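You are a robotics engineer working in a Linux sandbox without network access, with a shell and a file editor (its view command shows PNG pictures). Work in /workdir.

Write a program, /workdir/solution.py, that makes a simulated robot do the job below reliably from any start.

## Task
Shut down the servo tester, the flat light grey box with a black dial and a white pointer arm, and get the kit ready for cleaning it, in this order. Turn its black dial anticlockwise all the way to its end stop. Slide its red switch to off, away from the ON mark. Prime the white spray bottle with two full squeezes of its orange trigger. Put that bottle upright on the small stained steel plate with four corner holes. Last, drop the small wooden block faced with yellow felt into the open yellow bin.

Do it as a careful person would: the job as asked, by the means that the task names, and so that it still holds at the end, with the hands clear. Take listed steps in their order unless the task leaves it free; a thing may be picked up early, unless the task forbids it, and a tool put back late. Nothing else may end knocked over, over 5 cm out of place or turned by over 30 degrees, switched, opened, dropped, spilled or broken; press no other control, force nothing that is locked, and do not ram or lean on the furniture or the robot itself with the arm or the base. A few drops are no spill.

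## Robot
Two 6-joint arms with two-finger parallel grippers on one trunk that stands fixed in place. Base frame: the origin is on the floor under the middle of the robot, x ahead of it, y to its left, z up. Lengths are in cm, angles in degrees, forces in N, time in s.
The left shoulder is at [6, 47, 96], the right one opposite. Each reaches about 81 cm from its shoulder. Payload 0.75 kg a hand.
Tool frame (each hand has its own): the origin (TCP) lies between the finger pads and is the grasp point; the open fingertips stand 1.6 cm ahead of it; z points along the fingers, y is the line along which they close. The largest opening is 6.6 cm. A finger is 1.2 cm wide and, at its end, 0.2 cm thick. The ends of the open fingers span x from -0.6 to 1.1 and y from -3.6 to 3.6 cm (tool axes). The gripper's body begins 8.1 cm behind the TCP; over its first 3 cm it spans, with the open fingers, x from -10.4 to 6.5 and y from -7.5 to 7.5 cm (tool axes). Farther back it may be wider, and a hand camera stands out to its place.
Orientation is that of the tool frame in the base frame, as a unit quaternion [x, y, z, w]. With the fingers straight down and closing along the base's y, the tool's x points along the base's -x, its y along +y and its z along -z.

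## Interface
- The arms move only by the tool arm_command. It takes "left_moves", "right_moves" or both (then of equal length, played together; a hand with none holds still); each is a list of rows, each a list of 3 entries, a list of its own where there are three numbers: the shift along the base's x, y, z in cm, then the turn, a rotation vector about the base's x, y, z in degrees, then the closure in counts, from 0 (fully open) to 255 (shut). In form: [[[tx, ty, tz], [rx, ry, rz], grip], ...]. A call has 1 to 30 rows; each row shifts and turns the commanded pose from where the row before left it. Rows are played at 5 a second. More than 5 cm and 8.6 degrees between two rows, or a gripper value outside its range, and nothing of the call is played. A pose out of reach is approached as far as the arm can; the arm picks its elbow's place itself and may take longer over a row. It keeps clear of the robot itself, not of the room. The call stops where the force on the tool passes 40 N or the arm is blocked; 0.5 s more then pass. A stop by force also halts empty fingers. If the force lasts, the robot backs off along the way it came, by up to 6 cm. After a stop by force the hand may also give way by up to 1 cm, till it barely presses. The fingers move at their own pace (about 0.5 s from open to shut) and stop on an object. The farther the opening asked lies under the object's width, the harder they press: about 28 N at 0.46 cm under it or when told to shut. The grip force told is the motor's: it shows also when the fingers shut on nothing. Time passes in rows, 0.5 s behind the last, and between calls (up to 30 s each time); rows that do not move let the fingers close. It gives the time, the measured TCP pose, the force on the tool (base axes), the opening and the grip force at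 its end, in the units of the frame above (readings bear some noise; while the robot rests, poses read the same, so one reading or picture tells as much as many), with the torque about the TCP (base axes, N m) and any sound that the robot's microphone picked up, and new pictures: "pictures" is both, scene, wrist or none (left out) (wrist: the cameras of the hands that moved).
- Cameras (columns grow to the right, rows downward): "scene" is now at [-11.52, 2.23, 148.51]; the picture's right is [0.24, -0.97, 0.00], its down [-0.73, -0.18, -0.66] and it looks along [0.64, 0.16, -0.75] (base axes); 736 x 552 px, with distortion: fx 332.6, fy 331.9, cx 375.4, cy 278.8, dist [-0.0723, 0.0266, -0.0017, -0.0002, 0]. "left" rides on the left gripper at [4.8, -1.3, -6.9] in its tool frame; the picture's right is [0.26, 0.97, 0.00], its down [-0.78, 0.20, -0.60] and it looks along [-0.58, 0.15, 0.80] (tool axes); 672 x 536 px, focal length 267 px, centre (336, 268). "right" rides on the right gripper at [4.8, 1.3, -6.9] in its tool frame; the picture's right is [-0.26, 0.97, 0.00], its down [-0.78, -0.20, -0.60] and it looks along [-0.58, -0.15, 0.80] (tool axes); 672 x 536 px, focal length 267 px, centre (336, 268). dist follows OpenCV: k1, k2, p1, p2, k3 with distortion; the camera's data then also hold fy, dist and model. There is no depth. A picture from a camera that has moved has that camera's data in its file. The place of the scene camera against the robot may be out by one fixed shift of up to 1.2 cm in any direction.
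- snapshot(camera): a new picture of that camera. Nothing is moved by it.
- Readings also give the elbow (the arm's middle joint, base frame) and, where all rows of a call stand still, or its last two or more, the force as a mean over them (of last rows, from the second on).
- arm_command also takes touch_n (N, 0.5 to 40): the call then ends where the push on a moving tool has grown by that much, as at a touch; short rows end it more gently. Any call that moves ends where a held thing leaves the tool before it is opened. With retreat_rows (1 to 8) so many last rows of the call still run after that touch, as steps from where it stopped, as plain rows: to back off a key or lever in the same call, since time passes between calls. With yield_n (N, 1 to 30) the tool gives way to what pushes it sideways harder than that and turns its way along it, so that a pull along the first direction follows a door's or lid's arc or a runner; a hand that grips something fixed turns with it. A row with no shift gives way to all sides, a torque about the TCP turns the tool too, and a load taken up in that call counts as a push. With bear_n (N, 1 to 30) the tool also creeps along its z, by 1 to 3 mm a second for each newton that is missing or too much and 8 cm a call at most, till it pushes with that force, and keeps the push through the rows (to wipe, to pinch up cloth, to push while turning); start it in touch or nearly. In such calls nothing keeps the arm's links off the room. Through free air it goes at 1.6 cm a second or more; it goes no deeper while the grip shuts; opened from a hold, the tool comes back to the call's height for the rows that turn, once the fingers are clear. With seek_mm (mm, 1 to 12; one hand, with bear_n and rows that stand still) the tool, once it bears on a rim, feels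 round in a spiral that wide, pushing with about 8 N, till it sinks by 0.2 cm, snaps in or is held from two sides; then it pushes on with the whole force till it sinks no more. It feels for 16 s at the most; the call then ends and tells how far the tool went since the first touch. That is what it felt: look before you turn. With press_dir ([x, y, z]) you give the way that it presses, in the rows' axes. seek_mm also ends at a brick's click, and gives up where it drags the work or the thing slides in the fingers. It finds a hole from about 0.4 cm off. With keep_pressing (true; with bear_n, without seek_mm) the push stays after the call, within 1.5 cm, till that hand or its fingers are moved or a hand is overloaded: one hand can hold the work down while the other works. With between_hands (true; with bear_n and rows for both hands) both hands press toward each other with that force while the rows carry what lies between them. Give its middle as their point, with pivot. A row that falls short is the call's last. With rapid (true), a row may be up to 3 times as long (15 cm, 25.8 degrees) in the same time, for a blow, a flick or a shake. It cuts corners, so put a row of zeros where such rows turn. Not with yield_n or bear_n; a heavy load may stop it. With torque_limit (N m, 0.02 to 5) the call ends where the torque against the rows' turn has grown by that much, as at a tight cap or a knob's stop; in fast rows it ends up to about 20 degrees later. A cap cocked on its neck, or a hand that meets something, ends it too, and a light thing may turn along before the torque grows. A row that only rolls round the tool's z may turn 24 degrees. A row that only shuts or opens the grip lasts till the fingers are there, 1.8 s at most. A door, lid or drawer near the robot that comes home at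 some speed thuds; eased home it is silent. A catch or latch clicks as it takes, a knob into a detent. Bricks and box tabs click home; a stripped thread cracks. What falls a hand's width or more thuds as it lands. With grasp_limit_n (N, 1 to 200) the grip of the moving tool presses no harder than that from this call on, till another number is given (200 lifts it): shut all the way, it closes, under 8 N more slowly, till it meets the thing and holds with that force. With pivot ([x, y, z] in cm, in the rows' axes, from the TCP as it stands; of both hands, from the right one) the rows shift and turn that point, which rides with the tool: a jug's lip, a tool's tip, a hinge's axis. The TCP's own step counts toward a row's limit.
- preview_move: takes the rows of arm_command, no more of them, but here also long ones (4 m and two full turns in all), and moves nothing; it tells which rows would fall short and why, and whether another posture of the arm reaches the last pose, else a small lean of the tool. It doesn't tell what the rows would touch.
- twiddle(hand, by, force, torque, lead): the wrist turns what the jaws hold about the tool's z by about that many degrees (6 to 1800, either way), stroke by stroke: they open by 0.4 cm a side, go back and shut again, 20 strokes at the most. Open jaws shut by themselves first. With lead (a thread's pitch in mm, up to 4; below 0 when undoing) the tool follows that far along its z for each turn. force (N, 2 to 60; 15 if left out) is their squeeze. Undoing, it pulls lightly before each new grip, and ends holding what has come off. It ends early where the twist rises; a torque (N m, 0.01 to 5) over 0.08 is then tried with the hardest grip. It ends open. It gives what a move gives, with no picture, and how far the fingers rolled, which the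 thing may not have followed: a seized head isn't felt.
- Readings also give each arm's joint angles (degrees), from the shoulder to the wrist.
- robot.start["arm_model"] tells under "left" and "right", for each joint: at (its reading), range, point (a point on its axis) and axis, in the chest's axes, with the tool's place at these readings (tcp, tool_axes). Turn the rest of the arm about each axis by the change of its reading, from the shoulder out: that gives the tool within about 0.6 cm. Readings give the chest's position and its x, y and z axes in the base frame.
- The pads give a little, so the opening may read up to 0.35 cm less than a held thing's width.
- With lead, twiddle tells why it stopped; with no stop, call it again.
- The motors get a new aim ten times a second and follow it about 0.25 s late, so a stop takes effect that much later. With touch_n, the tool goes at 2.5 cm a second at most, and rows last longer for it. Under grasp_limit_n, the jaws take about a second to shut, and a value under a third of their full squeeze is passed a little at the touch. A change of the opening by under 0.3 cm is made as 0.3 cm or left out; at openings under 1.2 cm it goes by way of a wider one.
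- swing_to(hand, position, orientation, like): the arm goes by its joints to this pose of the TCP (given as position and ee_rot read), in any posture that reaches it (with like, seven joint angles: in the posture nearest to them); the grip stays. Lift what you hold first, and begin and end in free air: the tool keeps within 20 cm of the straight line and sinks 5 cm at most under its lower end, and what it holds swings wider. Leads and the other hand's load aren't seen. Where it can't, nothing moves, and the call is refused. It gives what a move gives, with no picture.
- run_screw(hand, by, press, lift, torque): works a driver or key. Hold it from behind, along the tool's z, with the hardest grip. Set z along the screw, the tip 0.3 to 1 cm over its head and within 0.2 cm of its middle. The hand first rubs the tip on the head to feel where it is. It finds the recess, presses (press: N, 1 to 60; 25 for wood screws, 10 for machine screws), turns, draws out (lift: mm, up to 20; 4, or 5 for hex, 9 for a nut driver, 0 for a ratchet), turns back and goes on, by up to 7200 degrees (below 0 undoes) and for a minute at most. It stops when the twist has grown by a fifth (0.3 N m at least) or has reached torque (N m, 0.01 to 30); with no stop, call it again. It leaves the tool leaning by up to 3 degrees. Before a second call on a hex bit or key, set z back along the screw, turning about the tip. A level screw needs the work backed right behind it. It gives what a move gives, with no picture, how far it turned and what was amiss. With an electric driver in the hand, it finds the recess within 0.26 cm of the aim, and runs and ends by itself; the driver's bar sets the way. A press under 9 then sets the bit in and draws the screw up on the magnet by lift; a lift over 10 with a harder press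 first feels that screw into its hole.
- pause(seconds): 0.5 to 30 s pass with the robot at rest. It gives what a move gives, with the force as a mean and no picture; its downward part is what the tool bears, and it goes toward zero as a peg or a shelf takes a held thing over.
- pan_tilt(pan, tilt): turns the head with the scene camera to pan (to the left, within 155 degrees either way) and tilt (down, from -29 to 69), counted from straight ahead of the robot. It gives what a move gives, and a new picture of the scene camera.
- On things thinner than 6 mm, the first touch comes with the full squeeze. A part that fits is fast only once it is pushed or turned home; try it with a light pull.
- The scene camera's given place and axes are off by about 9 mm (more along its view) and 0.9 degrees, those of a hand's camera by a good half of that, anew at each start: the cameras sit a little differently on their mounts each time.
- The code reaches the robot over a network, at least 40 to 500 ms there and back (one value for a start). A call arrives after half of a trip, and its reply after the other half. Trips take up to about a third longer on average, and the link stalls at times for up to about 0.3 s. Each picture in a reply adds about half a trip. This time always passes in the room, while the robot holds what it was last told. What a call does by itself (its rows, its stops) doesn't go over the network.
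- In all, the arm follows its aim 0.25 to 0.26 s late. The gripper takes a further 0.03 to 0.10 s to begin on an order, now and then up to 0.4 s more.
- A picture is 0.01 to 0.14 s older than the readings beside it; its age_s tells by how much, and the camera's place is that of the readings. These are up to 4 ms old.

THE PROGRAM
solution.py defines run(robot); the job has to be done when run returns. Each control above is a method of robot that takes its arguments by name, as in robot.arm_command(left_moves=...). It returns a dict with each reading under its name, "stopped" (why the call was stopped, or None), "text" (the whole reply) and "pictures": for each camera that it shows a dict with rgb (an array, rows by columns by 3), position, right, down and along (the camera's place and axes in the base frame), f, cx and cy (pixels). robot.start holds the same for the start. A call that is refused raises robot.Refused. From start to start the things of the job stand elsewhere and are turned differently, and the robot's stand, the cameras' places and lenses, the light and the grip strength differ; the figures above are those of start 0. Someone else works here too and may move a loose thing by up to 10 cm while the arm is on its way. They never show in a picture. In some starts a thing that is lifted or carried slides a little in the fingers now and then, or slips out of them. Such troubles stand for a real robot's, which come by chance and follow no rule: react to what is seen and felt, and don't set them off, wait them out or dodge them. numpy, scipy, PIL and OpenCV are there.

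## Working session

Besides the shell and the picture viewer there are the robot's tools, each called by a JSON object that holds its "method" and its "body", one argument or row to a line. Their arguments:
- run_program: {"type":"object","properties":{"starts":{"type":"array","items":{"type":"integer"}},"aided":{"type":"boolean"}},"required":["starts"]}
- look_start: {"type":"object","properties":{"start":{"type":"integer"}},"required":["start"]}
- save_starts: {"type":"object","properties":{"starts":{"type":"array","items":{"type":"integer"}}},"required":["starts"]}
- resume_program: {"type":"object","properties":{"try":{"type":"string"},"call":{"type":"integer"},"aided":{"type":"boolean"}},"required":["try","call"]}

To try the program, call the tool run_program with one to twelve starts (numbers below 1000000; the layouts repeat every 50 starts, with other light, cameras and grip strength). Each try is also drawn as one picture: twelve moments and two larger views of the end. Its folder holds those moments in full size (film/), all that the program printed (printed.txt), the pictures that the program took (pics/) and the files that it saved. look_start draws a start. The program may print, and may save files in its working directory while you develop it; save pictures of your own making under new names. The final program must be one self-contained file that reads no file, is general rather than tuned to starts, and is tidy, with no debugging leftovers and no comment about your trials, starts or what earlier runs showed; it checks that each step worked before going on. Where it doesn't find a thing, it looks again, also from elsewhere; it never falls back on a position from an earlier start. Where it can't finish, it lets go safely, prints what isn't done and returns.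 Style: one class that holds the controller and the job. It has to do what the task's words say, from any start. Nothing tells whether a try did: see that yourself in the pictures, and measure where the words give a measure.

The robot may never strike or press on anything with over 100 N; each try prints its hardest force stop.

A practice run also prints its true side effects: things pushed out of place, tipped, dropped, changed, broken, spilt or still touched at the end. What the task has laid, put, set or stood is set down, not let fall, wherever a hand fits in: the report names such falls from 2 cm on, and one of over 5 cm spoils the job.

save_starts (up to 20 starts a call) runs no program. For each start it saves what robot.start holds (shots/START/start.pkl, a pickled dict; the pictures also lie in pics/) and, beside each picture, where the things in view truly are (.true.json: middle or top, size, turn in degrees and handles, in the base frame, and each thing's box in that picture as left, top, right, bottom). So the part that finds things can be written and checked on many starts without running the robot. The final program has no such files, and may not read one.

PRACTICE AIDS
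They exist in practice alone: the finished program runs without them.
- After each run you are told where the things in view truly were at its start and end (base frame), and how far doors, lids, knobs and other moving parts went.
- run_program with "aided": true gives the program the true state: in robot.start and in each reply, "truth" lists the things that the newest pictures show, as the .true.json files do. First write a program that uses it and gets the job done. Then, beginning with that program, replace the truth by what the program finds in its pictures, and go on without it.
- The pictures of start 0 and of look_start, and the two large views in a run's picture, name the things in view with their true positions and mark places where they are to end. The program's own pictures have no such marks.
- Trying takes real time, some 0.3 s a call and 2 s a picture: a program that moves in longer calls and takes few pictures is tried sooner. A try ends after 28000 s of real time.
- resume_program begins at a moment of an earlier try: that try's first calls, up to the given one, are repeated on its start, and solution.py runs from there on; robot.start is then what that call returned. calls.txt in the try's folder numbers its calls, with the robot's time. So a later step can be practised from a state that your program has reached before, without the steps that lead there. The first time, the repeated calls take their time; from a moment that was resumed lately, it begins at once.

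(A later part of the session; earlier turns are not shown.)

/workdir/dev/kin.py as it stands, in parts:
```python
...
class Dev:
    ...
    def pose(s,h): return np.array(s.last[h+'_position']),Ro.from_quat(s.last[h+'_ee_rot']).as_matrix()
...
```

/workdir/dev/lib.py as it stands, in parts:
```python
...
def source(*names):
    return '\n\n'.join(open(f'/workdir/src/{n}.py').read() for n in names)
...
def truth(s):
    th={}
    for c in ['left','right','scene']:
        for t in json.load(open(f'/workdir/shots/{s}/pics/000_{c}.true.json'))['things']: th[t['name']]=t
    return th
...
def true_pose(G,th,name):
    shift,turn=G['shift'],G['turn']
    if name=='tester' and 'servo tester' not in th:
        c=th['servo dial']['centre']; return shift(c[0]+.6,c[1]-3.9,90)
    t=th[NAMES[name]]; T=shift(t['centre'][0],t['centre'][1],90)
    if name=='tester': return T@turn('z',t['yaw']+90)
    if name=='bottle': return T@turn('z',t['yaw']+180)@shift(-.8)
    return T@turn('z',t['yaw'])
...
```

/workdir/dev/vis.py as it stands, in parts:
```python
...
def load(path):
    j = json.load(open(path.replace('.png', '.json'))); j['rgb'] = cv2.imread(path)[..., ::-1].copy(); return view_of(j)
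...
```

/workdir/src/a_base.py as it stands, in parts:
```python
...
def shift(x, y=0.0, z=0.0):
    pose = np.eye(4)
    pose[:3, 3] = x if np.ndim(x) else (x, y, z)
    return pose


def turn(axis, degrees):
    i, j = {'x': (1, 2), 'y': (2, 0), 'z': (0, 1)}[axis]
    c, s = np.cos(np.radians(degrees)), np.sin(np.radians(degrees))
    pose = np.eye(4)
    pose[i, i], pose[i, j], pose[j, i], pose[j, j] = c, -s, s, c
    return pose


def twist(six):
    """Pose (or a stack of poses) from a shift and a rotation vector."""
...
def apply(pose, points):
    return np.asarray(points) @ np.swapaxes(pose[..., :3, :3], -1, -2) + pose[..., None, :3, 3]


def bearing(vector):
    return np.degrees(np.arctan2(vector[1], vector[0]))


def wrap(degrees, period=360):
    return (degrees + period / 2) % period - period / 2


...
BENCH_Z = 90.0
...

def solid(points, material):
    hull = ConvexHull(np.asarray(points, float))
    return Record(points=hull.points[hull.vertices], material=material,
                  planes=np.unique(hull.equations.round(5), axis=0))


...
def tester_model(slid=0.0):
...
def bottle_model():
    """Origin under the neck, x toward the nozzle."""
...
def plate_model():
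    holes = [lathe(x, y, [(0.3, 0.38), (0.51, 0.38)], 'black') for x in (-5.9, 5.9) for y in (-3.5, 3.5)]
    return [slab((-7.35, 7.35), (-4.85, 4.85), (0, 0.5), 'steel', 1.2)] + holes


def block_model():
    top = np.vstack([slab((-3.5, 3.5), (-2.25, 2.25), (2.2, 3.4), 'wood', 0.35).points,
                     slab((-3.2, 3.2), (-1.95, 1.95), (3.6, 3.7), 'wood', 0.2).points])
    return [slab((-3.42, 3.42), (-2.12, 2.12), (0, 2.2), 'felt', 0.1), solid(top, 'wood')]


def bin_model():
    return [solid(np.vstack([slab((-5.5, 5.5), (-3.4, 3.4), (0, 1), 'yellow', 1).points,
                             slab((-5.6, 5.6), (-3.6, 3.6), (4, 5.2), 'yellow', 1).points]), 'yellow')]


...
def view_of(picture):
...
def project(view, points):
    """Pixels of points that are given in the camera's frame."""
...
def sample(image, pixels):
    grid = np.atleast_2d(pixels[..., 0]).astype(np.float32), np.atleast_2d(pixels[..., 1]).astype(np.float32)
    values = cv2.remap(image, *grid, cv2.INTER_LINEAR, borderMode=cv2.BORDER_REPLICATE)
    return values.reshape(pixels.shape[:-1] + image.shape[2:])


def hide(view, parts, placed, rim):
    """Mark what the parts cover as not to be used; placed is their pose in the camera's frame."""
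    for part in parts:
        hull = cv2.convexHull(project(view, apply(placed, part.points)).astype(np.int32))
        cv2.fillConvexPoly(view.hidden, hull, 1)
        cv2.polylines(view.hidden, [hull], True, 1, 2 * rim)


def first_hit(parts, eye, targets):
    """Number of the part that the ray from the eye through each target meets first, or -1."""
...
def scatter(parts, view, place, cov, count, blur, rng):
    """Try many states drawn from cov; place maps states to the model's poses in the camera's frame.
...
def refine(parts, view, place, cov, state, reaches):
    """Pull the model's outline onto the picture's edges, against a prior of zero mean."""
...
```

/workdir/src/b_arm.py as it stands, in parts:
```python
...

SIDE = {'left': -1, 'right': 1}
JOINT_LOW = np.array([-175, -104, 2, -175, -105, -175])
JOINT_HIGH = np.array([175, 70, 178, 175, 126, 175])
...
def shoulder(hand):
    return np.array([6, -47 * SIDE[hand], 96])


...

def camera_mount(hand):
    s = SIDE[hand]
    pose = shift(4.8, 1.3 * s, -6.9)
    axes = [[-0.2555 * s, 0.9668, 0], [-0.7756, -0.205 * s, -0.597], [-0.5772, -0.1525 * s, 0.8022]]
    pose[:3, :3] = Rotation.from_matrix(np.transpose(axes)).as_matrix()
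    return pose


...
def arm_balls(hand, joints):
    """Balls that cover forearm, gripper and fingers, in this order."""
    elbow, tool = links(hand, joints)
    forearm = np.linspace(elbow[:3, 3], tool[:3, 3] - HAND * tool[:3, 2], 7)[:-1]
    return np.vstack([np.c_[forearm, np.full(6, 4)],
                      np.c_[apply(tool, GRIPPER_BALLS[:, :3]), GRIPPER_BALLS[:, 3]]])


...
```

View /workdir/m.png

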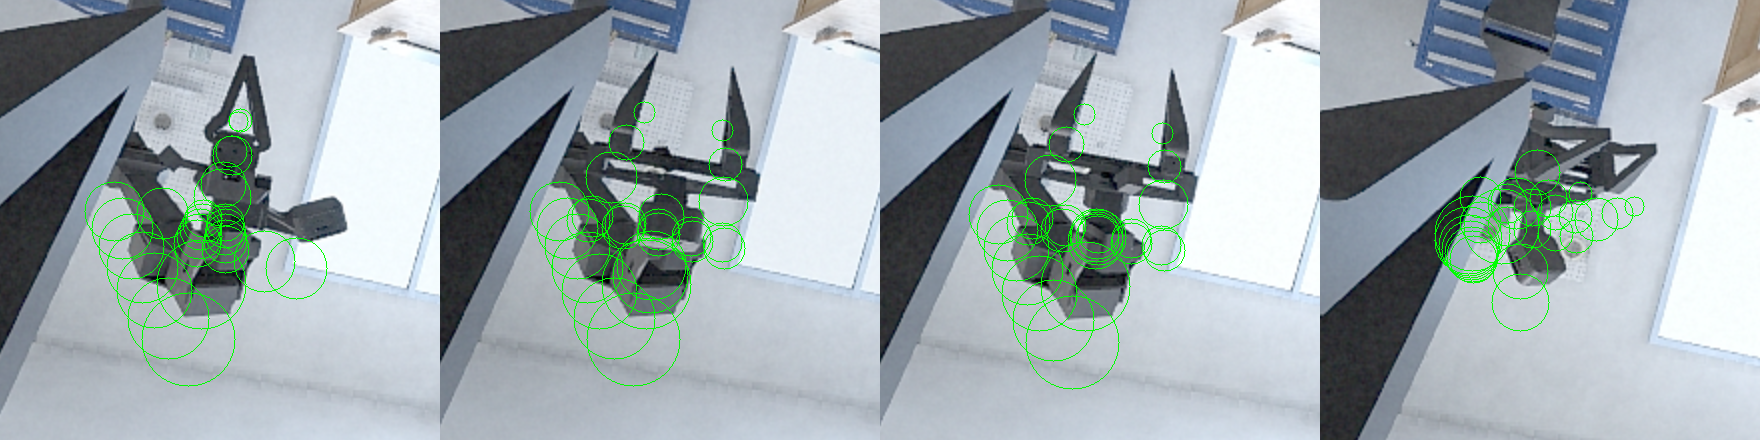

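```bash
cd /workdir; python - <<'EOF'
s=open('src/b_arm.py').read()
s=s.replace("SIDE = {'left': -1, 'right': 1}\n","").replace("SIDE[hand]","hand.side")
s=s.replace('''def camera_mount(hand):
    s = hand.side
''','''def camera_mount(s):
''')
open('src/b_arm.py','w').write(s)
s=open('src/a_base.py').read()
s=s.replace('''

def solid(points''','''
# Each material's colour against the bench's (brightness, red over green, green over blue), with its spread.
COLOUR_AXES = np.array([[1 / 3, 1, 0], [1 / 3, -1, 1], [1 / 3, 0, -1]], np.float32)
COLOURS = {'bench': ((-0.1, 0, 0), (0.3, 0.04, 0.05)),
           'panel': ((0.05, -0.06, -0.06), (0.2, 0.04, 0.04)),
           'black': ((-1.2, -0.03, -0.08), (0.5, 0.1, 0.1)),
           'red': ((-0.65, 0.65, -0.1), (0.4, 0.25, 0.15)),
           'white': ((-0.2, -0.04, -0.03), (0.25, 0.04, 0.05)),
           'orange': ((-0.75, 0.4, 0.7), (0.45, 0.15, 0.3)),
           'steel': ((-0.32, -0.05, -0.08), (0.15, 0.04, 0.04)),
           'wood': ((-0.55, 0.19, 0.17), (0.25, 0.06, 0.08)),
           'felt': ((-0.8, 0.03, 0.32), (0.3, 0.06, 0.13)),
           'yellow': ((-0.8, 0.17, 1.05), (0.4, 0.1, 0.35))}


def solid(points''',1)
s+='''

def bench_grid(step):
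    return np.array([(x, y, BENCH_Z) for x in np.arange(18, 85, step) for y in np.arange(-62, 62, step)])


def likeness(view):
    """For each material, a picture of how much each pixel looks like it: 0 to 1."""
    grid = bench_grid(2)
    pixels = project(view, apply(inv(view.pose), grid[(abs(grid[:, :2] - (57, 0)) < (12, 45)).all(1)]))
    tones = sample(view.log, pixels[sample(view.hidden, pixels) == 0])
    bench = np.median(tones[tones.sum(1) >= np.median(tones.sum(1))], axis=0)
    colour = (view.log - bench) @ COLOUR_AXES
    return {name: np.where(view.hidden, 0.3, np.exp(-0.5 * (((colour - mean) / spread) ** 2).sum(-1)))
            .astype(np.float32) for name, (mean, spread) in COLOURS.items()}


def colour_merit(parts, view, maps, pose, shifts, rng):
    """How well the picture's colours suit the model at pose, moved by each of the shifts."""
    points = np.vstack([rng.dirichlet(np.full(len(part.points), 4 / len(part.points)), 30) @ part.points
                        for part in parts])
    owner = np.repeat(np.arange(len(parts)), 30)
    seen = first_hit(parts, (inv(pose) @ view.pose)[:3, 3], points) == owner
    materials = np.array([part.material for part in parts])[owner]
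    merits = []
    for material in np.unique(materials[seen]):
        chosen = apply(pose, rng.permutation(points[seen & (materials == material)])[:16])
        pixels = project(view, apply(inv(view.pose), chosen + shifts[:, None]))
        merits.append(sample(maps[material], pixels).mean(1))
    return np.exp(np.log(np.array(merits) + 0.05).mean(0))


def settle_on(parts, view, pose, spread, rng):
    """Fit the model near pose; spread gives the expected error of each of its six freedoms."""
    def place(state):
        return inv(view.pose) @ pose @ twist(state)

    cov = np.diag(np.square(spread))
    states, _ = scatter(parts, view, place, cov, 400, 1.5, rng)
    fit = max((refine(parts, view, place, cov, state, (4, 3, 2, 2)) for state in states[:2]),
              key=lambda fit: fit.score)
    fit.pose = pose @ twist(fit.state)
    return fit


def search(parts, view, maps, guesses, rng):
    """Find the model anywhere on the bench, or near one of the guessed poses."""
    shifts = bench_grid(1.5) - (50, 0, BENCH_Z)
    poses = [shift(50, 0, BENCH_Z) @ turn('z', yaw) for yaw in range(0, 360, 20)]
    merits = np.array([colour_merit(parts, view, maps, pose, shifts, rng) for pose in poses])
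    guesses = list(guesses)
    for _ in range(7):
        i, j = np.unravel_index(merits.argmax(), merits.shape)
        guesses.append(shift(shifts[j]) @ poses[i])
        merits[np.ix_(np.arange(i - 1, i + 2) % len(poses), norm(shifts - shifts[j], axis=1) < 5)] = 0
    fits = [settle_on(parts, view, guess, (1, 1, 0.01, 0.01, 0.01, 12), rng) for guess in guesses]
    for fit in fits:
        fit.colour = colour_merit(parts, view, maps, fit.pose, np.zeros((1, 3)), rng)[0]
        fit.merit = fit.score * fit.colour * min(1, fit.seen / 0.5)
    return sorted(fits, key=lambda fit: -fit.merit)
'''
open('src/a_base.py','w').write(s)
EOF
cat > dev/t_search.py <<'EOF'
import sys; sys.path.insert(0,'/workdir/dev')
from lib import *
exec(source('a_base','b_arm')); G=globals(); rng=np.random.default_rng(0)
models=dict(bottle=bottle_model(),tester=tester_model(),block=block_model(),bin=bin_model(),plate=plate_model())
for s in map(int,sys.argv[1:]):
    th=truth(s); st=pickle.load(open(f'shots/{s}/start.pkl','rb')); v=view_of(st['pictures']['scene']); out='%2d'%s; t0=time.time()
    for h,sd in (('left',-1),('right',1)):
        B=arm_balls(Record(side=sd),np.delete(st[h+'_joint angles'],2)); X=apply(inv(v.pose),B[:,:3])
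        for u,x,b in zip(project(v,X),X,B): cv2.circle(v.hidden,tuple(u.astype(int).tolist()),int((b[3]+1)*v.focus[0]/x[2]),1,-1)
    maps=likeness(v)
    for n,parts in models.items():
        fits=search(parts,v,maps,[],rng); f=fits[0]
        try: T=true_pose(G,th,n)
        except KeyError: T=np.eye(4)
        def ok(f): return norm(f.pose[:2,3]-T[:2,3])<5 and abs(wrap(bearing(f.pose[:2,0])-bearing(T[:2,0]),360 if n in('bottle','tester') else 180))<12
        bad=max([g.merit for g in fits if not ok(g)]+[0])
        out+=' | %s %s %.2f*%.2f=%.2f (%.2f) s%.1f'%(n[:3],'  ' if ok(f) else 'XX',f.score,f.colour,f.merit,bad,f.seen)
        if f.merit>.1: hide(v,parts,inv(v.pose)@f.pose,1)
    print(out,'%.1f'%(time.time()-t0),flush=True)
EOF
export OMP_NUM_THREADS=1 OPENBLAS_NUM_THREADS=1; (python dev/t_search.py $(seq 0 14) > /tmp/a.txt &  python dev/t_search.py $(seq 15 29) > /tmp/b.txt; wait); cat /tmp/a.txt /tmp/b.txt
```

```text
 0 | bot    0.48*0.68=0.33 (0.12) s0.9 | tes    0.46*0.59=0.27 (0.08) s0.9 | blo    0.59*1.00=0.59 (0.29) s1.0 | bin    0.54*0.86=0.46 (0.16) s1.0 | pla XX 0.17*0.44=0.07 (0.07) s0.6 1.7
 1 | bot XX 0.25*0.69=0.17 (0.17) s1.0 | tes XX 0.18*0.33=0.04 (0.04) s0.4 | blo    0.73*0.88=0.65 (0.16) s1.0 | bin    0.59*0.62=0.37 (0.34) s1.0 | pla XX 0.35*0.46=0.16 (0.16) s1.0 1.6
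 2 | bot XX 0.19*0.40=0.08 (0.08) s0.6 | tes XX 0.18*0.40=0.05 (0.05) s0.4 | blo    0.58*0.85=0.49 (0.23) s1.0 | bin    0.46*0.74=0.34 (0.21) s1.0 | pla XX 0.50*0.46=0.21 (0.21) s0.5 1.7
 3 | bot    0.54*0.55=0.30 (0.07) s1.0 | tes    0.53*0.53=0.28 (0.07) s1.0 | blo    0.59*0.98=0.58 (0.19) s1.0 | bin    0.47*0.82=0.39 (0.20) s1.0 | pla    0.55*0.63=0.35 (0.10) s0.9 1.8
 4 | bot    0.43*0.69=0.30 (0.17) s1.0 | tes    0.38*0.51=0.20 (0.12) s1.0 | blo    0.65*0.89=0.58 (0.19) s1.0 | bin    0.59*0.79=0.47 (0.27) s1.0 | pla XX 0.42*0.25=0.11 (0.11) s1.0 1.7
 5 | bot    0.53*0.61=0.33 (0.22) s1.0 | tes XX 0.17*0.42=0.07 (0.07) s1.0 | blo    0.72*0.69=0.50 (0.24) s1.0 | bin XX 0.30*0.73=0.22 (0.22) s1.0 | pla    0.54*0.39=0.21 (0.11) s1.0 1.7
 6 | bot    0.23*0.44=0.10 (0.08) s1.0 | tes    0.59*0.50=0.30 (0.08) s1.0 | blo    0.69*0.98=0.68 (0.27) s1.0 | bin    0.42*0.80=0.33 (0.20) s1.0 | pla XX 0.58*0.35=0.10 (0.10) s0.2 1.8
 7 | bot XX 0.23*0.51=0.12 (0.12) s0.6 | tes    0.54*0.41=0.22 (0.07) s1.0 | blo    0.56*0.68=0.38 (0.19) s1.0 | bin    0.43*0.77=0.33 (0.29) s1.0 | pla    0.58*0.52=0.30 (0.18) s1.0 1.7
 8 | bot    0.52*0.75=0.39 (0.11) s1.0 | tes    0.51*0.47=0.24 (0.06) s1.0 | blo    0.68*0.95=0.64 (0.15) s1.0 | bin    0.58*0.69=0.40 (0.22) s1.0 | pla    0.66*0.61=0.40 (0.08) s1.0 1.8
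 9 | bot XX 0.28*0.25=0.07 (0.07) s0.6 | tes    0.50*0.52=0.26 (0.07) s1.0 | blo    0.66*0.87=0.58 (0.18) s1.0 | bin    0.51*0.85=0.43 (0.21) s1.0 | pla    0.52*0.39=0.21 (0.11) s0.8 1.7
10 | bot    0.52*0.66=0.34 (0.14) s1.0 | tes    0.53*0.63=0.33 (0.09) s1.0 | blo    0.68*0.75=0.51 (0.33) s0.7 | bin XX 0.20*0.74=0.12 (0.12) s0.4 | pla XX 0.41*0.29=0.06 (0.06) s0.2 1.6
11 | bot XX 0.23*0.36=0.08 (0.08) s0.5 | tes    0.49*0.52=0.26 (0.12) s0.8 | blo    0.65*0.77=0.50 (0.18) s1.0 | bin    0.45*0.86=0.39 (0.20) s1.0 | pla    0.61*0.52=0.32 (0.12) s0.9 1.7
12 | bot    0.54*0.68=0.37 (0.13) s1.0 | tes XX 0.19*0.35=0.06 (0.06) s0.5 | blo    0.64*0.80=0.51 (0.20) s1.0 | bin    0.45*0.82=0.37 (0.20) s1.0 | pla XX 0.42*0.36=0.11 (0.11) s0.4 1.8
13 | bot    0.41*0.65=0.27 (0.11) s1.0 | tes    0.43*0.48=0.21 (0.06) s1.0 | blo    0.79*0.50=0.35 (0.19) s0.4 | bin    0.30*0.83=0.22 (0.12) s0.4 | pla XX 0.17*0.42=0.07 (0.07) s0.6 1.7
14 | bot XX 0.14*0.40=0.06 (0.06) s0.5 | tes    0.49*0.42=0.20 (0.07) s1.0 | blo    0.53*0.95=0.50 (0.16) s1.0 | bin    0.49*0.81=0.39 (0.19) s1.0 | pla    0.53*0.53=0.28 (0.17) s0.9 1.8
15 | bot XX 0.14*0.48=0.07 (0.07) s0.7 | tes XX 0.15*0.51=0.08 (0.08) s0.9 | blo    0.72*0.71=0.52 (0.21) s1.0 | bin    0.57*0.85=0.48 (0.17) s1.0 | pla XX 0.40*0.37=0.12 (0.12) s0.4 1.8
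16 | bot XX 0.18*0.42=0.07 (0.07) s0.6 | tes XX 0.11*0.40=0.03 (0.03) s0.4 | blo    0.66*0.78=0.51 (0.14) s1.0 | bin    0.55*0.82=0.45 (0.20) s1.0 | pla XX 0.37*0.45=0.07 (0.07) s0.2 1.8
17 | bot    0.51*0.56=0.28 (0.13) s1.0 | tes    0.41*0.48=0.20 (0.09) s1.0 | blo    0.55*0.74=0.41 (0.17) s1.0 | bin    0.48*0.75=0.36 (0.12) s1.0 | pla XX 0.33*0.30=0.10 (0.10) s0.9 1.7
18 | bot    0.54*0.68=0.37 (0.18) s1.0 | tes    0.53*0.57=0.30 (0.13) s0.9 | blo    0.61*0.95=0.58 (0.19) s1.0 | bin    0.40*0.82=0.33 (0.28) s1.0 | pla    0.68*0.55=0.38 (0.10) s1.0 1.7
19 | bot XX 0.49*0.40=0.15 (0.15) s0.4 | tes    0.61*0.45=0.21 (0.09) s0.4 | blo    0.73*0.90=0.66 (0.31) s0.8 | bin    0.49*0.89=0.43 (0.29) s1.0 | pla XX 0.32*0.38=0.12 (0.12) s0.5 1.6
20 | bot    0.51*0.64=0.33 (0.28) s0.9 | tes    0.46*0.55=0.25 (0.10) s1.0 | blo    0.68*0.77=0.52 (0.15) s1.0 | bin    0.45*0.91=0.41 (0.21) s1.0 | pla XX 0.35*0.39=0.13 (0.13) s1.0 1.7
21 | bot XX 0.20*0.39=0.08 (0.08) s0.7 | tes    0.36*0.54=0.20 (0.08) s1.0 | blo    0.64*0.84=0.54 (0.16) s1.0 | bin    0.39*0.85=0.33 (0.09) s1.0 | pla XX 0.47*0.34=0.14 (0.14) s0.4 1.7
22 | bot    0.53*0.78=0.41 (0.16) s0.8 | tes    0.55*0.54=0.29 (0.10) s1.0 | blo    0.65*0.73=0.48 (0.41) s0.8 | bin    0.34*0.76=0.26 (0.16) s0.8 | pla XX 0.25*0.44=0.11 (0.11) s0.6 1.7
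23 | bot XX 0.33*0.72=0.24 (0.24) s1.0 | tes XX 0.18*0.43=0.08 (0.08) s0.7 | blo    0.65*0.88=0.57 (0.19) s1.0 | bin    0.54*0.74=0.40 (0.25) s1.0 | pla XX 0.53*0.42=0.13 (0.13) s0.3 1.6
24 | bot XX 0.43*0.71=0.31 (0.31) s1.0 | tes XX 0.22*0.46=0.10 (0.10) s1.0 | blo    0.71*0.56=0.40 (0.19) s1.0 | bin XX 0.84*0.71=0.60 (0.60) s1.0 | pla XX 0.45*0.37=0.13 (0.13) s0.4 1.7
25 | bot    0.25*0.64=0.16 (0.12) s1.0 | tes XX 0.21*0.54=0.12 (0.12) s0.8 | blo    0.66*0.88=0.58 (0.23) s1.0 | bin    0.42*0.85=0.35 (0.25) s1.0 | pla XX 0.31*0.40=0.12 (0.12) s0.8 1.6
26 | bot XX 0.21*0.41=0.09 (0.09) s0.7 | tes    0.54*0.53=0.29 (0.07) s0.9 | blo    0.66*0.73=0.48 (0.18) s1.0 | bin    0.44*0.71=0.31 (0.24) s1.0 | pla XX 0.27*0.38=0.05 (0.05) s0.3 1.7
27 | bot XX 0.21*0.36=0.07 (0.07) s0.5 | tes    0.44*0.52=0.23 (0.05) s1.0 | blo    0.64*0.93=0.59 (0.15) s1.0 | bin    0.51*0.81=0.41 (0.12) s1.0 | pla XX 0.40*0.51=0.21 (0.21) s0.8 1.7
28 | bot    0.46*0.66=0.30 (0.12) s1.0 | tes    0.46*0.59=0.27 (0.06) s1.0 | blo    0.62*0.72=0.45 (0.12) s1.0 | bin    0.54*0.83=0.45 (0.25) s0.8 | pla XX 0.20*0.41=0.07 (0.07) s0.4 1.6
29 | bot XX 0.15*0.45=0.07 (0.07) s0.7 | tes    0.53*0.50=0.19 (0.06) s0.4 | blo    0.59*1.00=0.59 (0.27) s1.0 | bin    0.41*0.82=0.33 (0.21) s1.0 | pla XX 0.30*0.43=0.13 (0.13) s1.0 1.7
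```

```bash
cd /workdir; ls; ls src dev runs; wc -l src/* dev/*.py; cat src/a_base.py
```

```text
crop.py
dev
m.png
m2.png
m3.png
mont.py
pics
runs
shots
solution.py
src
start0
tab.py
dev:
__pycache__
fing0.py
kin.py
lib.py
pnp0.py
t_arm.py
t_bot.py
t_bot0.py
t_col.py
t_crop.py
t_fing.py
t_fing2.py
t_lag.py
t_lag2.py
t_rest.py
t_search.py
t_tester.py
vis.py
zoom.py

runs:
003_start3
004_start8
005_start25
006_start8
007_start3
007_start8
008_start8
009_start8

src:
a_base.py
b_arm.py
  373 src/a_base.py
   89 src/b_arm.py
   25 dev/fing0.py
   67 dev/kin.py
   36 dev/lib.py
   22 dev/pnp0.py
   18 dev/t_arm.py
   30 dev/t_bot.py
   15 dev/t_bot0.py
   25 dev/t_col.py
   11 dev/t_crop.py
   33 dev/t_fing.py
   20 dev/t_fing2.py
    8 dev/t_lag.py
   19 dev/t_lag2.py
   33 dev/t_rest.py
   19 dev/t_search.py
   28 dev/t_tester.py
  137 dev/vis.py
   14 dev/zoom.py
 1022 total
"""Shut down the servo tester and get the cleaning kit ready.

Things are found by fitting the outlines of simple solid models to the pictures: first in the
scene picture, then more finely, again and again, with the camera of the hand that works on them.
Lengths are in cm, angles in degrees, poses are 4 x 4 matrices in the base frame.
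"""
from itertools import product
from types import SimpleNamespace as Record

import cv2
import numpy as np
from numpy.linalg import inv, norm
from scipy.spatial import ConvexHull
from scipy.spatial.transform import Rotation

# ---------------------------------------------------------------- poses


def shift(x, y=0.0, z=0.0):
    pose = np.eye(4)
    pose[:3, 3] = x if np.ndim(x) else (x, y, z)
    return pose


def turn(axis, degrees):
    i, j = {'x': (1, 2), 'y': (2, 0), 'z': (0, 1)}[axis]
    c, s = np.cos(np.radians(degrees)), np.sin(np.radians(degrees))
    pose = np.eye(4)
    pose[i, i], pose[i, j], pose[j, i], pose[j, j] = c, -s, s, c
    return pose


def twist(six):
    """Pose (or a stack of poses) from a shift and a rotation vector."""
    six = np.asarray(six, float)
    pose = np.tile(np.eye(4), six.shape[:-1] + (1, 1))
    pose[..., :3, :3] = Rotation.from_rotvec(np.radians(six[..., 3:])).as_matrix()
    pose[..., :3, 3] = six[..., :3]
    return pose


def step_between(a, b):
    """Shift and rotation vector, in base axes, that lead from pose a to pose b."""
    spin = Rotation.from_matrix(b[:3, :3] @ a[:3, :3].T).as_rotvec(degrees=True)
    return b[:3, 3] - a[:3, 3], spin


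def apply(pose, points):
    return np.asarray(points) @ np.swapaxes(pose[..., :3, :3], -1, -2) + pose[..., None, :3, 3]


def bearing(vector):
    return np.degrees(np.arctan2(vector[1], vector[0]))


def wrap(degrees, period=360):
    return (degrees + period / 2) % period - period / 2


def tilt_of(pose):
    return np.degrees(np.arccos(np.clip(pose[2, 2], -1, 1)))


def tool_pose(position, heading, lean):
    """Fingers closing level, pointing down and raised by lean toward the heading."""
    return shift(position) @ turn('z', heading) @ turn('y', 180 - lean)


# ---------------------------------------------------------------- models

BENCH_Z = 90.0

# How a material differs from what lies round it, as weights on log red, green and blue.
# Any other material shows by contrast of whatever kind.
CONTRAST = {'black': (-0.6, -0.6, -0.6), 'panel': (-6, 0, 6.5), 'red': (1.6, -1.6, 0),
            'orange': (1.6, 0, -1.6), 'yellow': (0, 2, -2.3), 'wood': (2, -0.5, -2.5)}

# Each material's colour against the bench's (brightness, red over green, green over blue), with its spread.
COLOUR_AXES = np.array([[1 / 3, 1, 0], [1 / 3, -1, 1], [1 / 3, 0, -1]], np.float32)
COLOURS = {'bench': ((-0.1, 0, 0), (0.3, 0.04, 0.05)),
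           'panel': ((0.05, -0.06, -0.06), (0.2, 0.04, 0.04)),
           'black': ((-1.2, -0.03, -0.08), (0.5, 0.1, 0.1)),
           'red': ((-0.65, 0.65, -0.1), (0.4, 0.25, 0.15)),
           'white': ((-0.2, -0.04, -0.03), (0.25, 0.04, 0.05)),
           'orange': ((-0.75, 0.4, 0.7), (0.45, 0.15, 0.3)),
           'steel': ((-0.32, -0.05, -0.08), (0.15, 0.04, 0.04)),
           'wood': ((-0.55, 0.19, 0.17), (0.25, 0.06, 0.08)),
           'felt': ((-0.8, 0.03, 0.32), (0.3, 0.06, 0.13)),
           'yellow': ((-0.8, 0.17, 1.05), (0.4, 0.1, 0.35))}


def solid(points, material):
    hull = ConvexHull(np.asarray(points, float))
    return Record(points=hull.points[hull.vertices], material=material,
                  planes=np.unique(hull.equations.round(5), axis=0))


def slab(x, y, z, material, radius=0.0):
    """Box over the given ranges, its upright edges rounded by radius."""
    angles = np.radians(np.arange(11.25, 360, 22.5))
    ring = [[np.where(v > 0, high - radius, low + radius) + 1.02 * radius * v
             for v, (low, high) in ((np.cos(a), x), (np.sin(a), y))] for a in angles]
    return solid([(*point, level) for point in ring for level in z], material)


def lathe(x, y, rings, material, power=2.0):
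    """Upright round body; a ring is (z, radius) or (z, half length, half width)."""
    angles = np.radians(np.arange(0, 360, 15))
    c, s = (np.sign(v) * abs(v) ** (2 / power) for v in (np.cos(angles), np.sin(angles)))
    return solid(np.vstack([np.c_[x + r[1] * c, y + r[-1] * s, np.full(len(c), r[0])]
                            for r in rings]), material)


def prism(profile, half_width, material):
    return solid([(x, y, z) for x, z in profile for y in (-half_width, half_width)], material)


DIAL = np.array([-0.6, 3.9, 4.65])
SWITCH_ON = np.array([-2.4, 7.4, 4.32])
SWITCH_TRAVEL = 1.0


def tester_model(slid=0.0):
    x, y, z = SWITCH_ON - (slid, 0, 0)
    knob = [(DIAL[2] + 0.55 * np.sin(a), 1.2 * np.cos(a))
            for a in np.radians([-70, -40, -15, 15, 40, 70])]
    return [slab((-5, 5), (-8.5, 8.5), (0, 3.05), 'black', 0.3),
            slab((-4.95, 4.95), (-8.45, 8.45), (3, 3.2), 'panel', 0.3),
            slab((-4.58, -2.64), (-6.84, -0.77), (3.1, 3.33), 'black', 0.08),
            lathe(-3.5, 0.78, [(3.1, 0.88), (3.54, 0.88)], 'black'),
            slab((-4.18, -1.62), (6.68, 8.33), (3.1, 3.31), 'black', 0.15),
            slab((-1.13, 0.74), (-5.68, -1.02), (3.1, 5.3), 'black'),
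            lathe(*DIAL[:2], [(3.1, 0.52), (DIAL[2], 0.52)], 'black'),
            lathe(*DIAL[:2], knob, 'black'),
            slab((x - 0.57, x + 0.57), (y - 0.75, y + 0.75), (3.2, z), 'red', 0.15)]


def bottle_model():
    """Origin under the neck, x toward the nozzle."""
    body = [(0, 3.8, 2.25), (0.5, 4.19, 2.6), (7.7, 4.19, 2.6), (8.9, 3.89, 2.45), (13.67, 1.49, 1.44)]
    return [lathe(0, 0, body, 'white', 2.3),
            lathe(0, 0, [(12, 1.39), (16.44, 1.39)], 'white'),
            prism([(-4.06, 18.46), (-3.66, 18.36), (-1.9, 19.2), (-2.5, 22.5), (-3.2, 21.5)], 1.1, 'white'),
            prism([(-1.9, 19.2), (1, 19.3), (4.49, 20.3), (4.49, 22.2), (4.2, 22.5), (-2.4, 22.5)],
                  1.1, 'white'),
            lathe(0, 0, [(18.15, 1.0), (19.5, 1.0)], 'orange'),
            lathe(0, 0, [(16.44, 1.55), (18.25, 1.55)], 'orange'),
            slab((4.4, 5.94), (-0.63, 0.63), (20.69, 22.27), 'orange'),
            prism([(3.39, 20.3), (3.92, 20.3), (4.64, 17.83), (4.09, 17.83)], 0.59, 'orange'),
            prism([(3.91, 15.72), (4.32, 15.72), (4.64, 17.83), (4.09, 17.83)], 0.59, 'orange')]


def plate_model():
    holes = [lathe(x, y, [(0.3, 0.38), (0.51, 0.38)], 'black') for x in (-5.9, 5.9) for y in (-3.5, 3.5)]
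    return [slab((-7.35, 7.35), (-4.85, 4.85), (0, 0.5), 'steel', 1.2)] + holes


def block_model():
    top = np.vstack([slab((-3.5, 3.5), (-2.25, 2.25), (2.2, 3.4), 'wood', 0.35).points,
                     slab((-3.2, 3.2), (-1.95, 1.95), (3.6, 3.7), 'wood', 0.2).points])
    return [slab((-3.42, 3.42), (-2.12, 2.12), (0, 2.2), 'felt', 0.1), solid(top, 'wood')]


def bin_model():
    return [solid(np.vstack([slab((-5.5, 5.5), (-3.4, 3.4), (0, 1), 'yellow', 1).points,
                             slab((-5.6, 5.6), (-3.6, 3.6), (4, 5.2), 'yellow', 1).points]), 'yellow')]


def finger_model(gap):
    """Both fingers in the tool frame; their roots only hide things."""
    sections = ((1.6, (-0.2, 0.77), (0.01, 0.16)), (-3.8, (-2.1, 1.83), (0.52, 2.58)))
    blades = [solid([(x, side * (gap / 2 + y), z) for z, xs, ys in sections for x in xs for y in ys],
                    'black') for side in (-1, 1)]
    roots = [slab((-2.2, 2), sorted(side * (gap / 2 + y) for y in (0.4, 4.2)), (-8, -3.3), None)
             for side in (-1, 1)]
    return blades + roots


# ---------------------------------------------------------------- pictures


def view_of(picture):
    pose = shift(np.array(picture['position'], float))
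    axes = np.array([picture['right'], picture['down'], picture['along']]).T
    pose[:3, :3] = Rotation.from_matrix(axes).as_matrix()
    smooth = cv2.GaussianBlur(picture['rgb'].astype(np.float32), (0, 0), 0.7)
    hidden = np.ones(smooth.shape[:2], np.uint8)
    hidden[4:-4, 4:-4] = 0
    return Record(log=np.log(smooth + 15), hidden=hidden, pose=pose,
                  focus=np.array([picture['f'], picture.get('fy', picture['f'])]),
                  centre=np.array([picture['cx'], picture['cy']]),
                  dist=np.array(picture.get('dist', np.zeros(5)), float))


def project(view, points):
    """Pixels of points that are given in the camera's frame."""
    depth = np.maximum(points[..., 2], 0.5)
    x, y = points[..., 0] / depth, points[..., 1] / depth
    if view.dist.any():
        k1, k2, p1, p2, k3 = view.dist
        r = np.minimum(x * x + y * y, 3)
        x, y = x * k + 2 * p1 * x * y + p2 * (r + 2 * x * x), y * k + p1 * (r + 2 * y * y) + 2 * p2 * x * y
    return np.stack([x, y], -1) * view.focus + view.centre


def sample(image, pixels):
    grid = np.atleast_2d(pixels[..., 0]).astype(np.float32), np.atleast_2d(pixels[..., 1]).astype(np.float32)
    values = cv2.remap(image, *grid, cv2.INTER_LINEAR, borderMode=cv2.BORDER_REPLICATE)
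    return values.reshape(pixels.shape[:-1] + image.shape[2:])


def hide(view, parts, placed, rim):
    """Mark what the parts cover as not to be used; placed is their pose in the camera's frame."""
    for part in parts:
        hull = cv2.convexHull(project(view, apply(placed, part.points)).astype(np.int32))
        cv2.fillConvexPoly(view.hidden, hull, 1)
        cv2.polylines(view.hidden, [hull], True, 1, 2 * rim)


def first_hit(parts, eye, targets):
    """Number of the part that the ray from the eye through each target meets first, or -1."""
    depth = np.full((len(parts) + 1, len(targets)), 1e9)
    for i, part in enumerate(parts):
        slope = (targets - eye) @ part.planes[:, :3].T
        meet = -(part.planes[:, :3] @ eye + part.planes[:, 3]) / np.where(abs(slope) < 1e-9, 1e-9, slope)
        near, far = np.where(slope < 0, meet, 0).max(1), np.where(slope >= 0, meet, np.inf).min(1)
        depth[i + 1] = np.where(near < far, near, np.inf)
    return depth.argmin(0) - 1


def outline(parts, view, placed, count):
    """Points on the model's visible edges, their outward directions in the picture and their contrasts."""
    edges = [np.zeros((1, 9))]
    for i, part in enumerate(parts):
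        corners = apply(placed, part.points)
        if part.material and corners[:, 2].min() > 0.6:
            pixels = project(view, corners)
            a = cv2.convexHull(pixels.astype(np.float32), returnPoints=False).ravel()
            b = np.roll(a, -1)
            edges.append(np.c_[part.points[a], part.points[b], pixels[b] - pixels[a], np.full(len(a), i)])
    edges = np.vstack(edges)
    lengths = norm(edges[:, 6:8], axis=1) + 1e-9
    ends = np.cumsum(lengths)
    along = np.arange(0.5, ends[-1], max(1.5, ends[-1] / count))
    k = np.searchsorted(ends, along)
    share = ((ends[k] - along) / lengths[k])[:, None]
    points = edges[k, :3] * share + edges[k, 3:6] * (1 - share)
    normals = edges[k][:, [7, 6]] * [1, -1] / lengths[k, None]
    owner = edges[k, 8].astype(int)
    pixel = (np.c_[normals, np.zeros(len(k))] * apply(placed, points)[:, 2:] / view.focus[0]) @ placed[:3, :3]
    eye = inv(placed)[:3, 3]
    inside, outside = first_hit(parts, eye, points - 0.5 * pixel), first_hit(parts, eye, points + pixel)
    materials = np.array([part.material or '' for part in parts] + [''])
    keep = (inside == owner) & (outside < owner) & (materials[outside] != materials[owner])
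    weights = np.array([CONTRAST.get(part.material, (0, 0, 0)) for part in parts], np.float32)
    return points[keep], normals[keep], weights[owner[keep]]


def edge_strength(step, weights):
    """How well the steps in log colour, inside minus outside, suit the contrasts: -1 to 1."""
    plain = 0.6 * abs(step).sum(-1) + 3 * abs(step[..., 0] - step[..., 2])
    return np.tanh(1.5 * np.where(weights.any(-1), (step * weights).sum(-1), plain))


def find_edges(view, pixels, normals, weights, reach):
    """Distance to the likeliest edge along each normal, and its strength."""
    offsets = np.arange(-reach - 2, reach + 3.0)
    profile = sample(view.log, pixels[:, None] + offsets[:, None] * normals[:, None])
    response = edge_strength(0.1 * (profile[:, :-2] - profile[:, 2:]), weights[:, None])
    before, peak, after, offsets = response[:, :-2], response[:, 1:-1], response[:, 2:], offsets[2:-2]
    strength = np.where((peak >= before) & (peak > after), np.tanh(10 * peak.clip(0)), 0)
    best = np.arange(len(pixels)), (strength * np.exp(-(offsets / reach) ** 2)).argmax(1)
    bend = np.minimum((before - 2 * peak + after)[best], -1e-7)
    return offsets[best[1]] + np.clip(0.5 * (before - after)[best] / bend, -0.5, 0.5), strength[best]


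def scatter(parts, view, place, cov, count, blur, rng):
    """Try many states drawn from cov; place maps states to the model's poses in the camera's frame.

    Gives the states with their merits, best first.
    """
    states = rng.standard_normal((count, len(cov))) @ np.linalg.cholesky(cov).T
    points, normals, weights = outline(parts, view, place(np.zeros(len(cov))), 200)
    if len(points) < 10:
        return states, np.zeros(count)
    pixels = project(view, apply(place(states), points))
    step = sample(view.log, pixels - blur * normals) - sample(view.log, pixels + blur * normals)
    merit = np.where(sample(view.hidden, pixels), 0.25, edge_strength(step, weights)).mean(1)
    order = np.argsort(-merit)
    return states[order], merit[order]


def refine(parts, view, place, cov, state, reaches):
    """Pull the model's outline onto the picture's edges, against a prior of zero mean."""
    prior, nudges = inv(cov), 0.01 * np.eye(len(cov))
    for reach in reaches:
        points, normals, weights = outline(parts, view, place(state), 500)
        pixels = project(view, apply(place(state), points))
        seen = sample(view.hidden, pixels) == 0 if len(points) else np.zeros(0, bool)
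        if seen.sum() < 15:
            return Record(state=state, cov=cov, score=0.0, seen=0.0)
        points, normals, weights, pixels = points[seen], normals[seen], weights[seen], pixels[seen]
        miss, strength = find_edges(view, pixels, normals, weights, reach)
        slope = ((project(view, apply(place(state + nudges), points)) - pixels) * normals).sum(-1).T / 0.01
        change = np.zeros(len(cov))
        for scale in np.geomspace(reach, max(reach / 4, 0.7), 4):
            weight = 0.1 * strength ** 2 / (1 + ((miss - slope @ change) / scale) ** 2) ** 2
            information = slope.T @ (slope * weight[:, None]) + prior
            change = np.linalg.solve(information, slope.T @ (weight * miss) - prior @ state)
        state = state + change
    score = np.mean(strength * np.exp(-((miss - slope @ change) / 1.5) ** 2))
    return Record(state=state, cov=inv(information), score=score, seen=seen.mean())


def bench_grid(step):
    return np.array([(x, y, BENCH_Z) for x in np.arange(18, 85, step) for y in np.arange(-62, 62, step)])


def likeness(view):
    """For each material, a picture of how much each pixel looks like it: 0 to 1."""
    grid = bench_grid(2)
    pixels = project(view, apply(inv(view.pose), grid[(abs(grid[:, :2] - (57, 0)) < (12, 45)).all(1)]))
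    tones = sample(view.log, pixels[sample(view.hidden, pixels) == 0])
    bench = np.median(tones[tones.sum(1) >= np.median(tones.sum(1))], axis=0)
    colour = (view.log - bench) @ COLOUR_AXES
    return {name: np.where(view.hidden, 0.3, np.exp(-0.5 * (((colour - mean) / spread) ** 2).sum(-1)))
            .astype(np.float32) for name, (mean, spread) in COLOURS.items()}


def colour_merit(parts, view, maps, pose, shifts, rng):
    """How well the picture's colours suit the model at pose, moved by each of the shifts."""
    points = np.vstack([rng.dirichlet(np.full(len(part.points), 4 / len(part.points)), 30) @ part.points
                        for part in parts])
    owner = np.repeat(np.arange(len(parts)), 30)
    seen = first_hit(parts, (inv(pose) @ view.pose)[:3, 3], points) == owner
    materials = np.array([part.material for part in parts])[owner]
    merits = []
    for material in np.unique(materials[seen]):
        chosen = apply(pose, rng.permutation(points[seen & (materials == material)])[:16])
        pixels = project(view, apply(inv(view.pose), chosen + shifts[:, None]))
        merits.append(sample(maps[material], pixels).mean(1))
    return np.exp(np.log(np.array(merits) + 0.05).mean(0))


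def settle_on(parts, view, pose, spread, rng):
    """Fit the model near pose; spread gives the expected error of each of its six freedoms."""
    def place(state):
        return inv(view.pose) @ pose @ twist(state)

    cov = np.diag(np.square(spread))
    states, _ = scatter(parts, view, place, cov, 400, 1.5, rng)
    fit = max((refine(parts, view, place, cov, state, (4, 3, 2, 2)) for state in states[:2]),
              key=lambda fit: fit.score)
    fit.pose = pose @ twist(fit.state)
    return fit


def search(parts, view, maps, guesses, rng):
    """Find the model anywhere on the bench, or near one of the guessed poses."""
    shifts = bench_grid(1.5) - (50, 0, BENCH_Z)
    poses = [shift(50, 0, BENCH_Z) @ turn('z', yaw) for yaw in range(0, 360, 20)]
    merits = np.array([colour_merit(parts, view, maps, pose, shifts, rng) for pose in poses])
    guesses = list(guesses)
    for _ in range(7):
        i, j = np.unravel_index(merits.argmax(), merits.shape)
        guesses.append(shift(shifts[j]) @ poses[i])
        merits[np.ix_(np.arange(i - 1, i + 2) % len(poses), norm(shifts - shifts[j], axis=1) < 5)] = 0
    fits = [settle_on(parts, view, guess, (1, 1, 0.01, 0.01, 0.01, 12), rng) for guess in guesses]
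    for fit in fits:
        fit.colour = colour_merit(parts, view, maps, fit.pose, np.zeros((1, 3)), rng)[0]
        fit.merit = fit.score * fit.colour * min(1, fit.seen / 0.5)
    return sorted(fits, key=lambda fit: -fit.merit)
```

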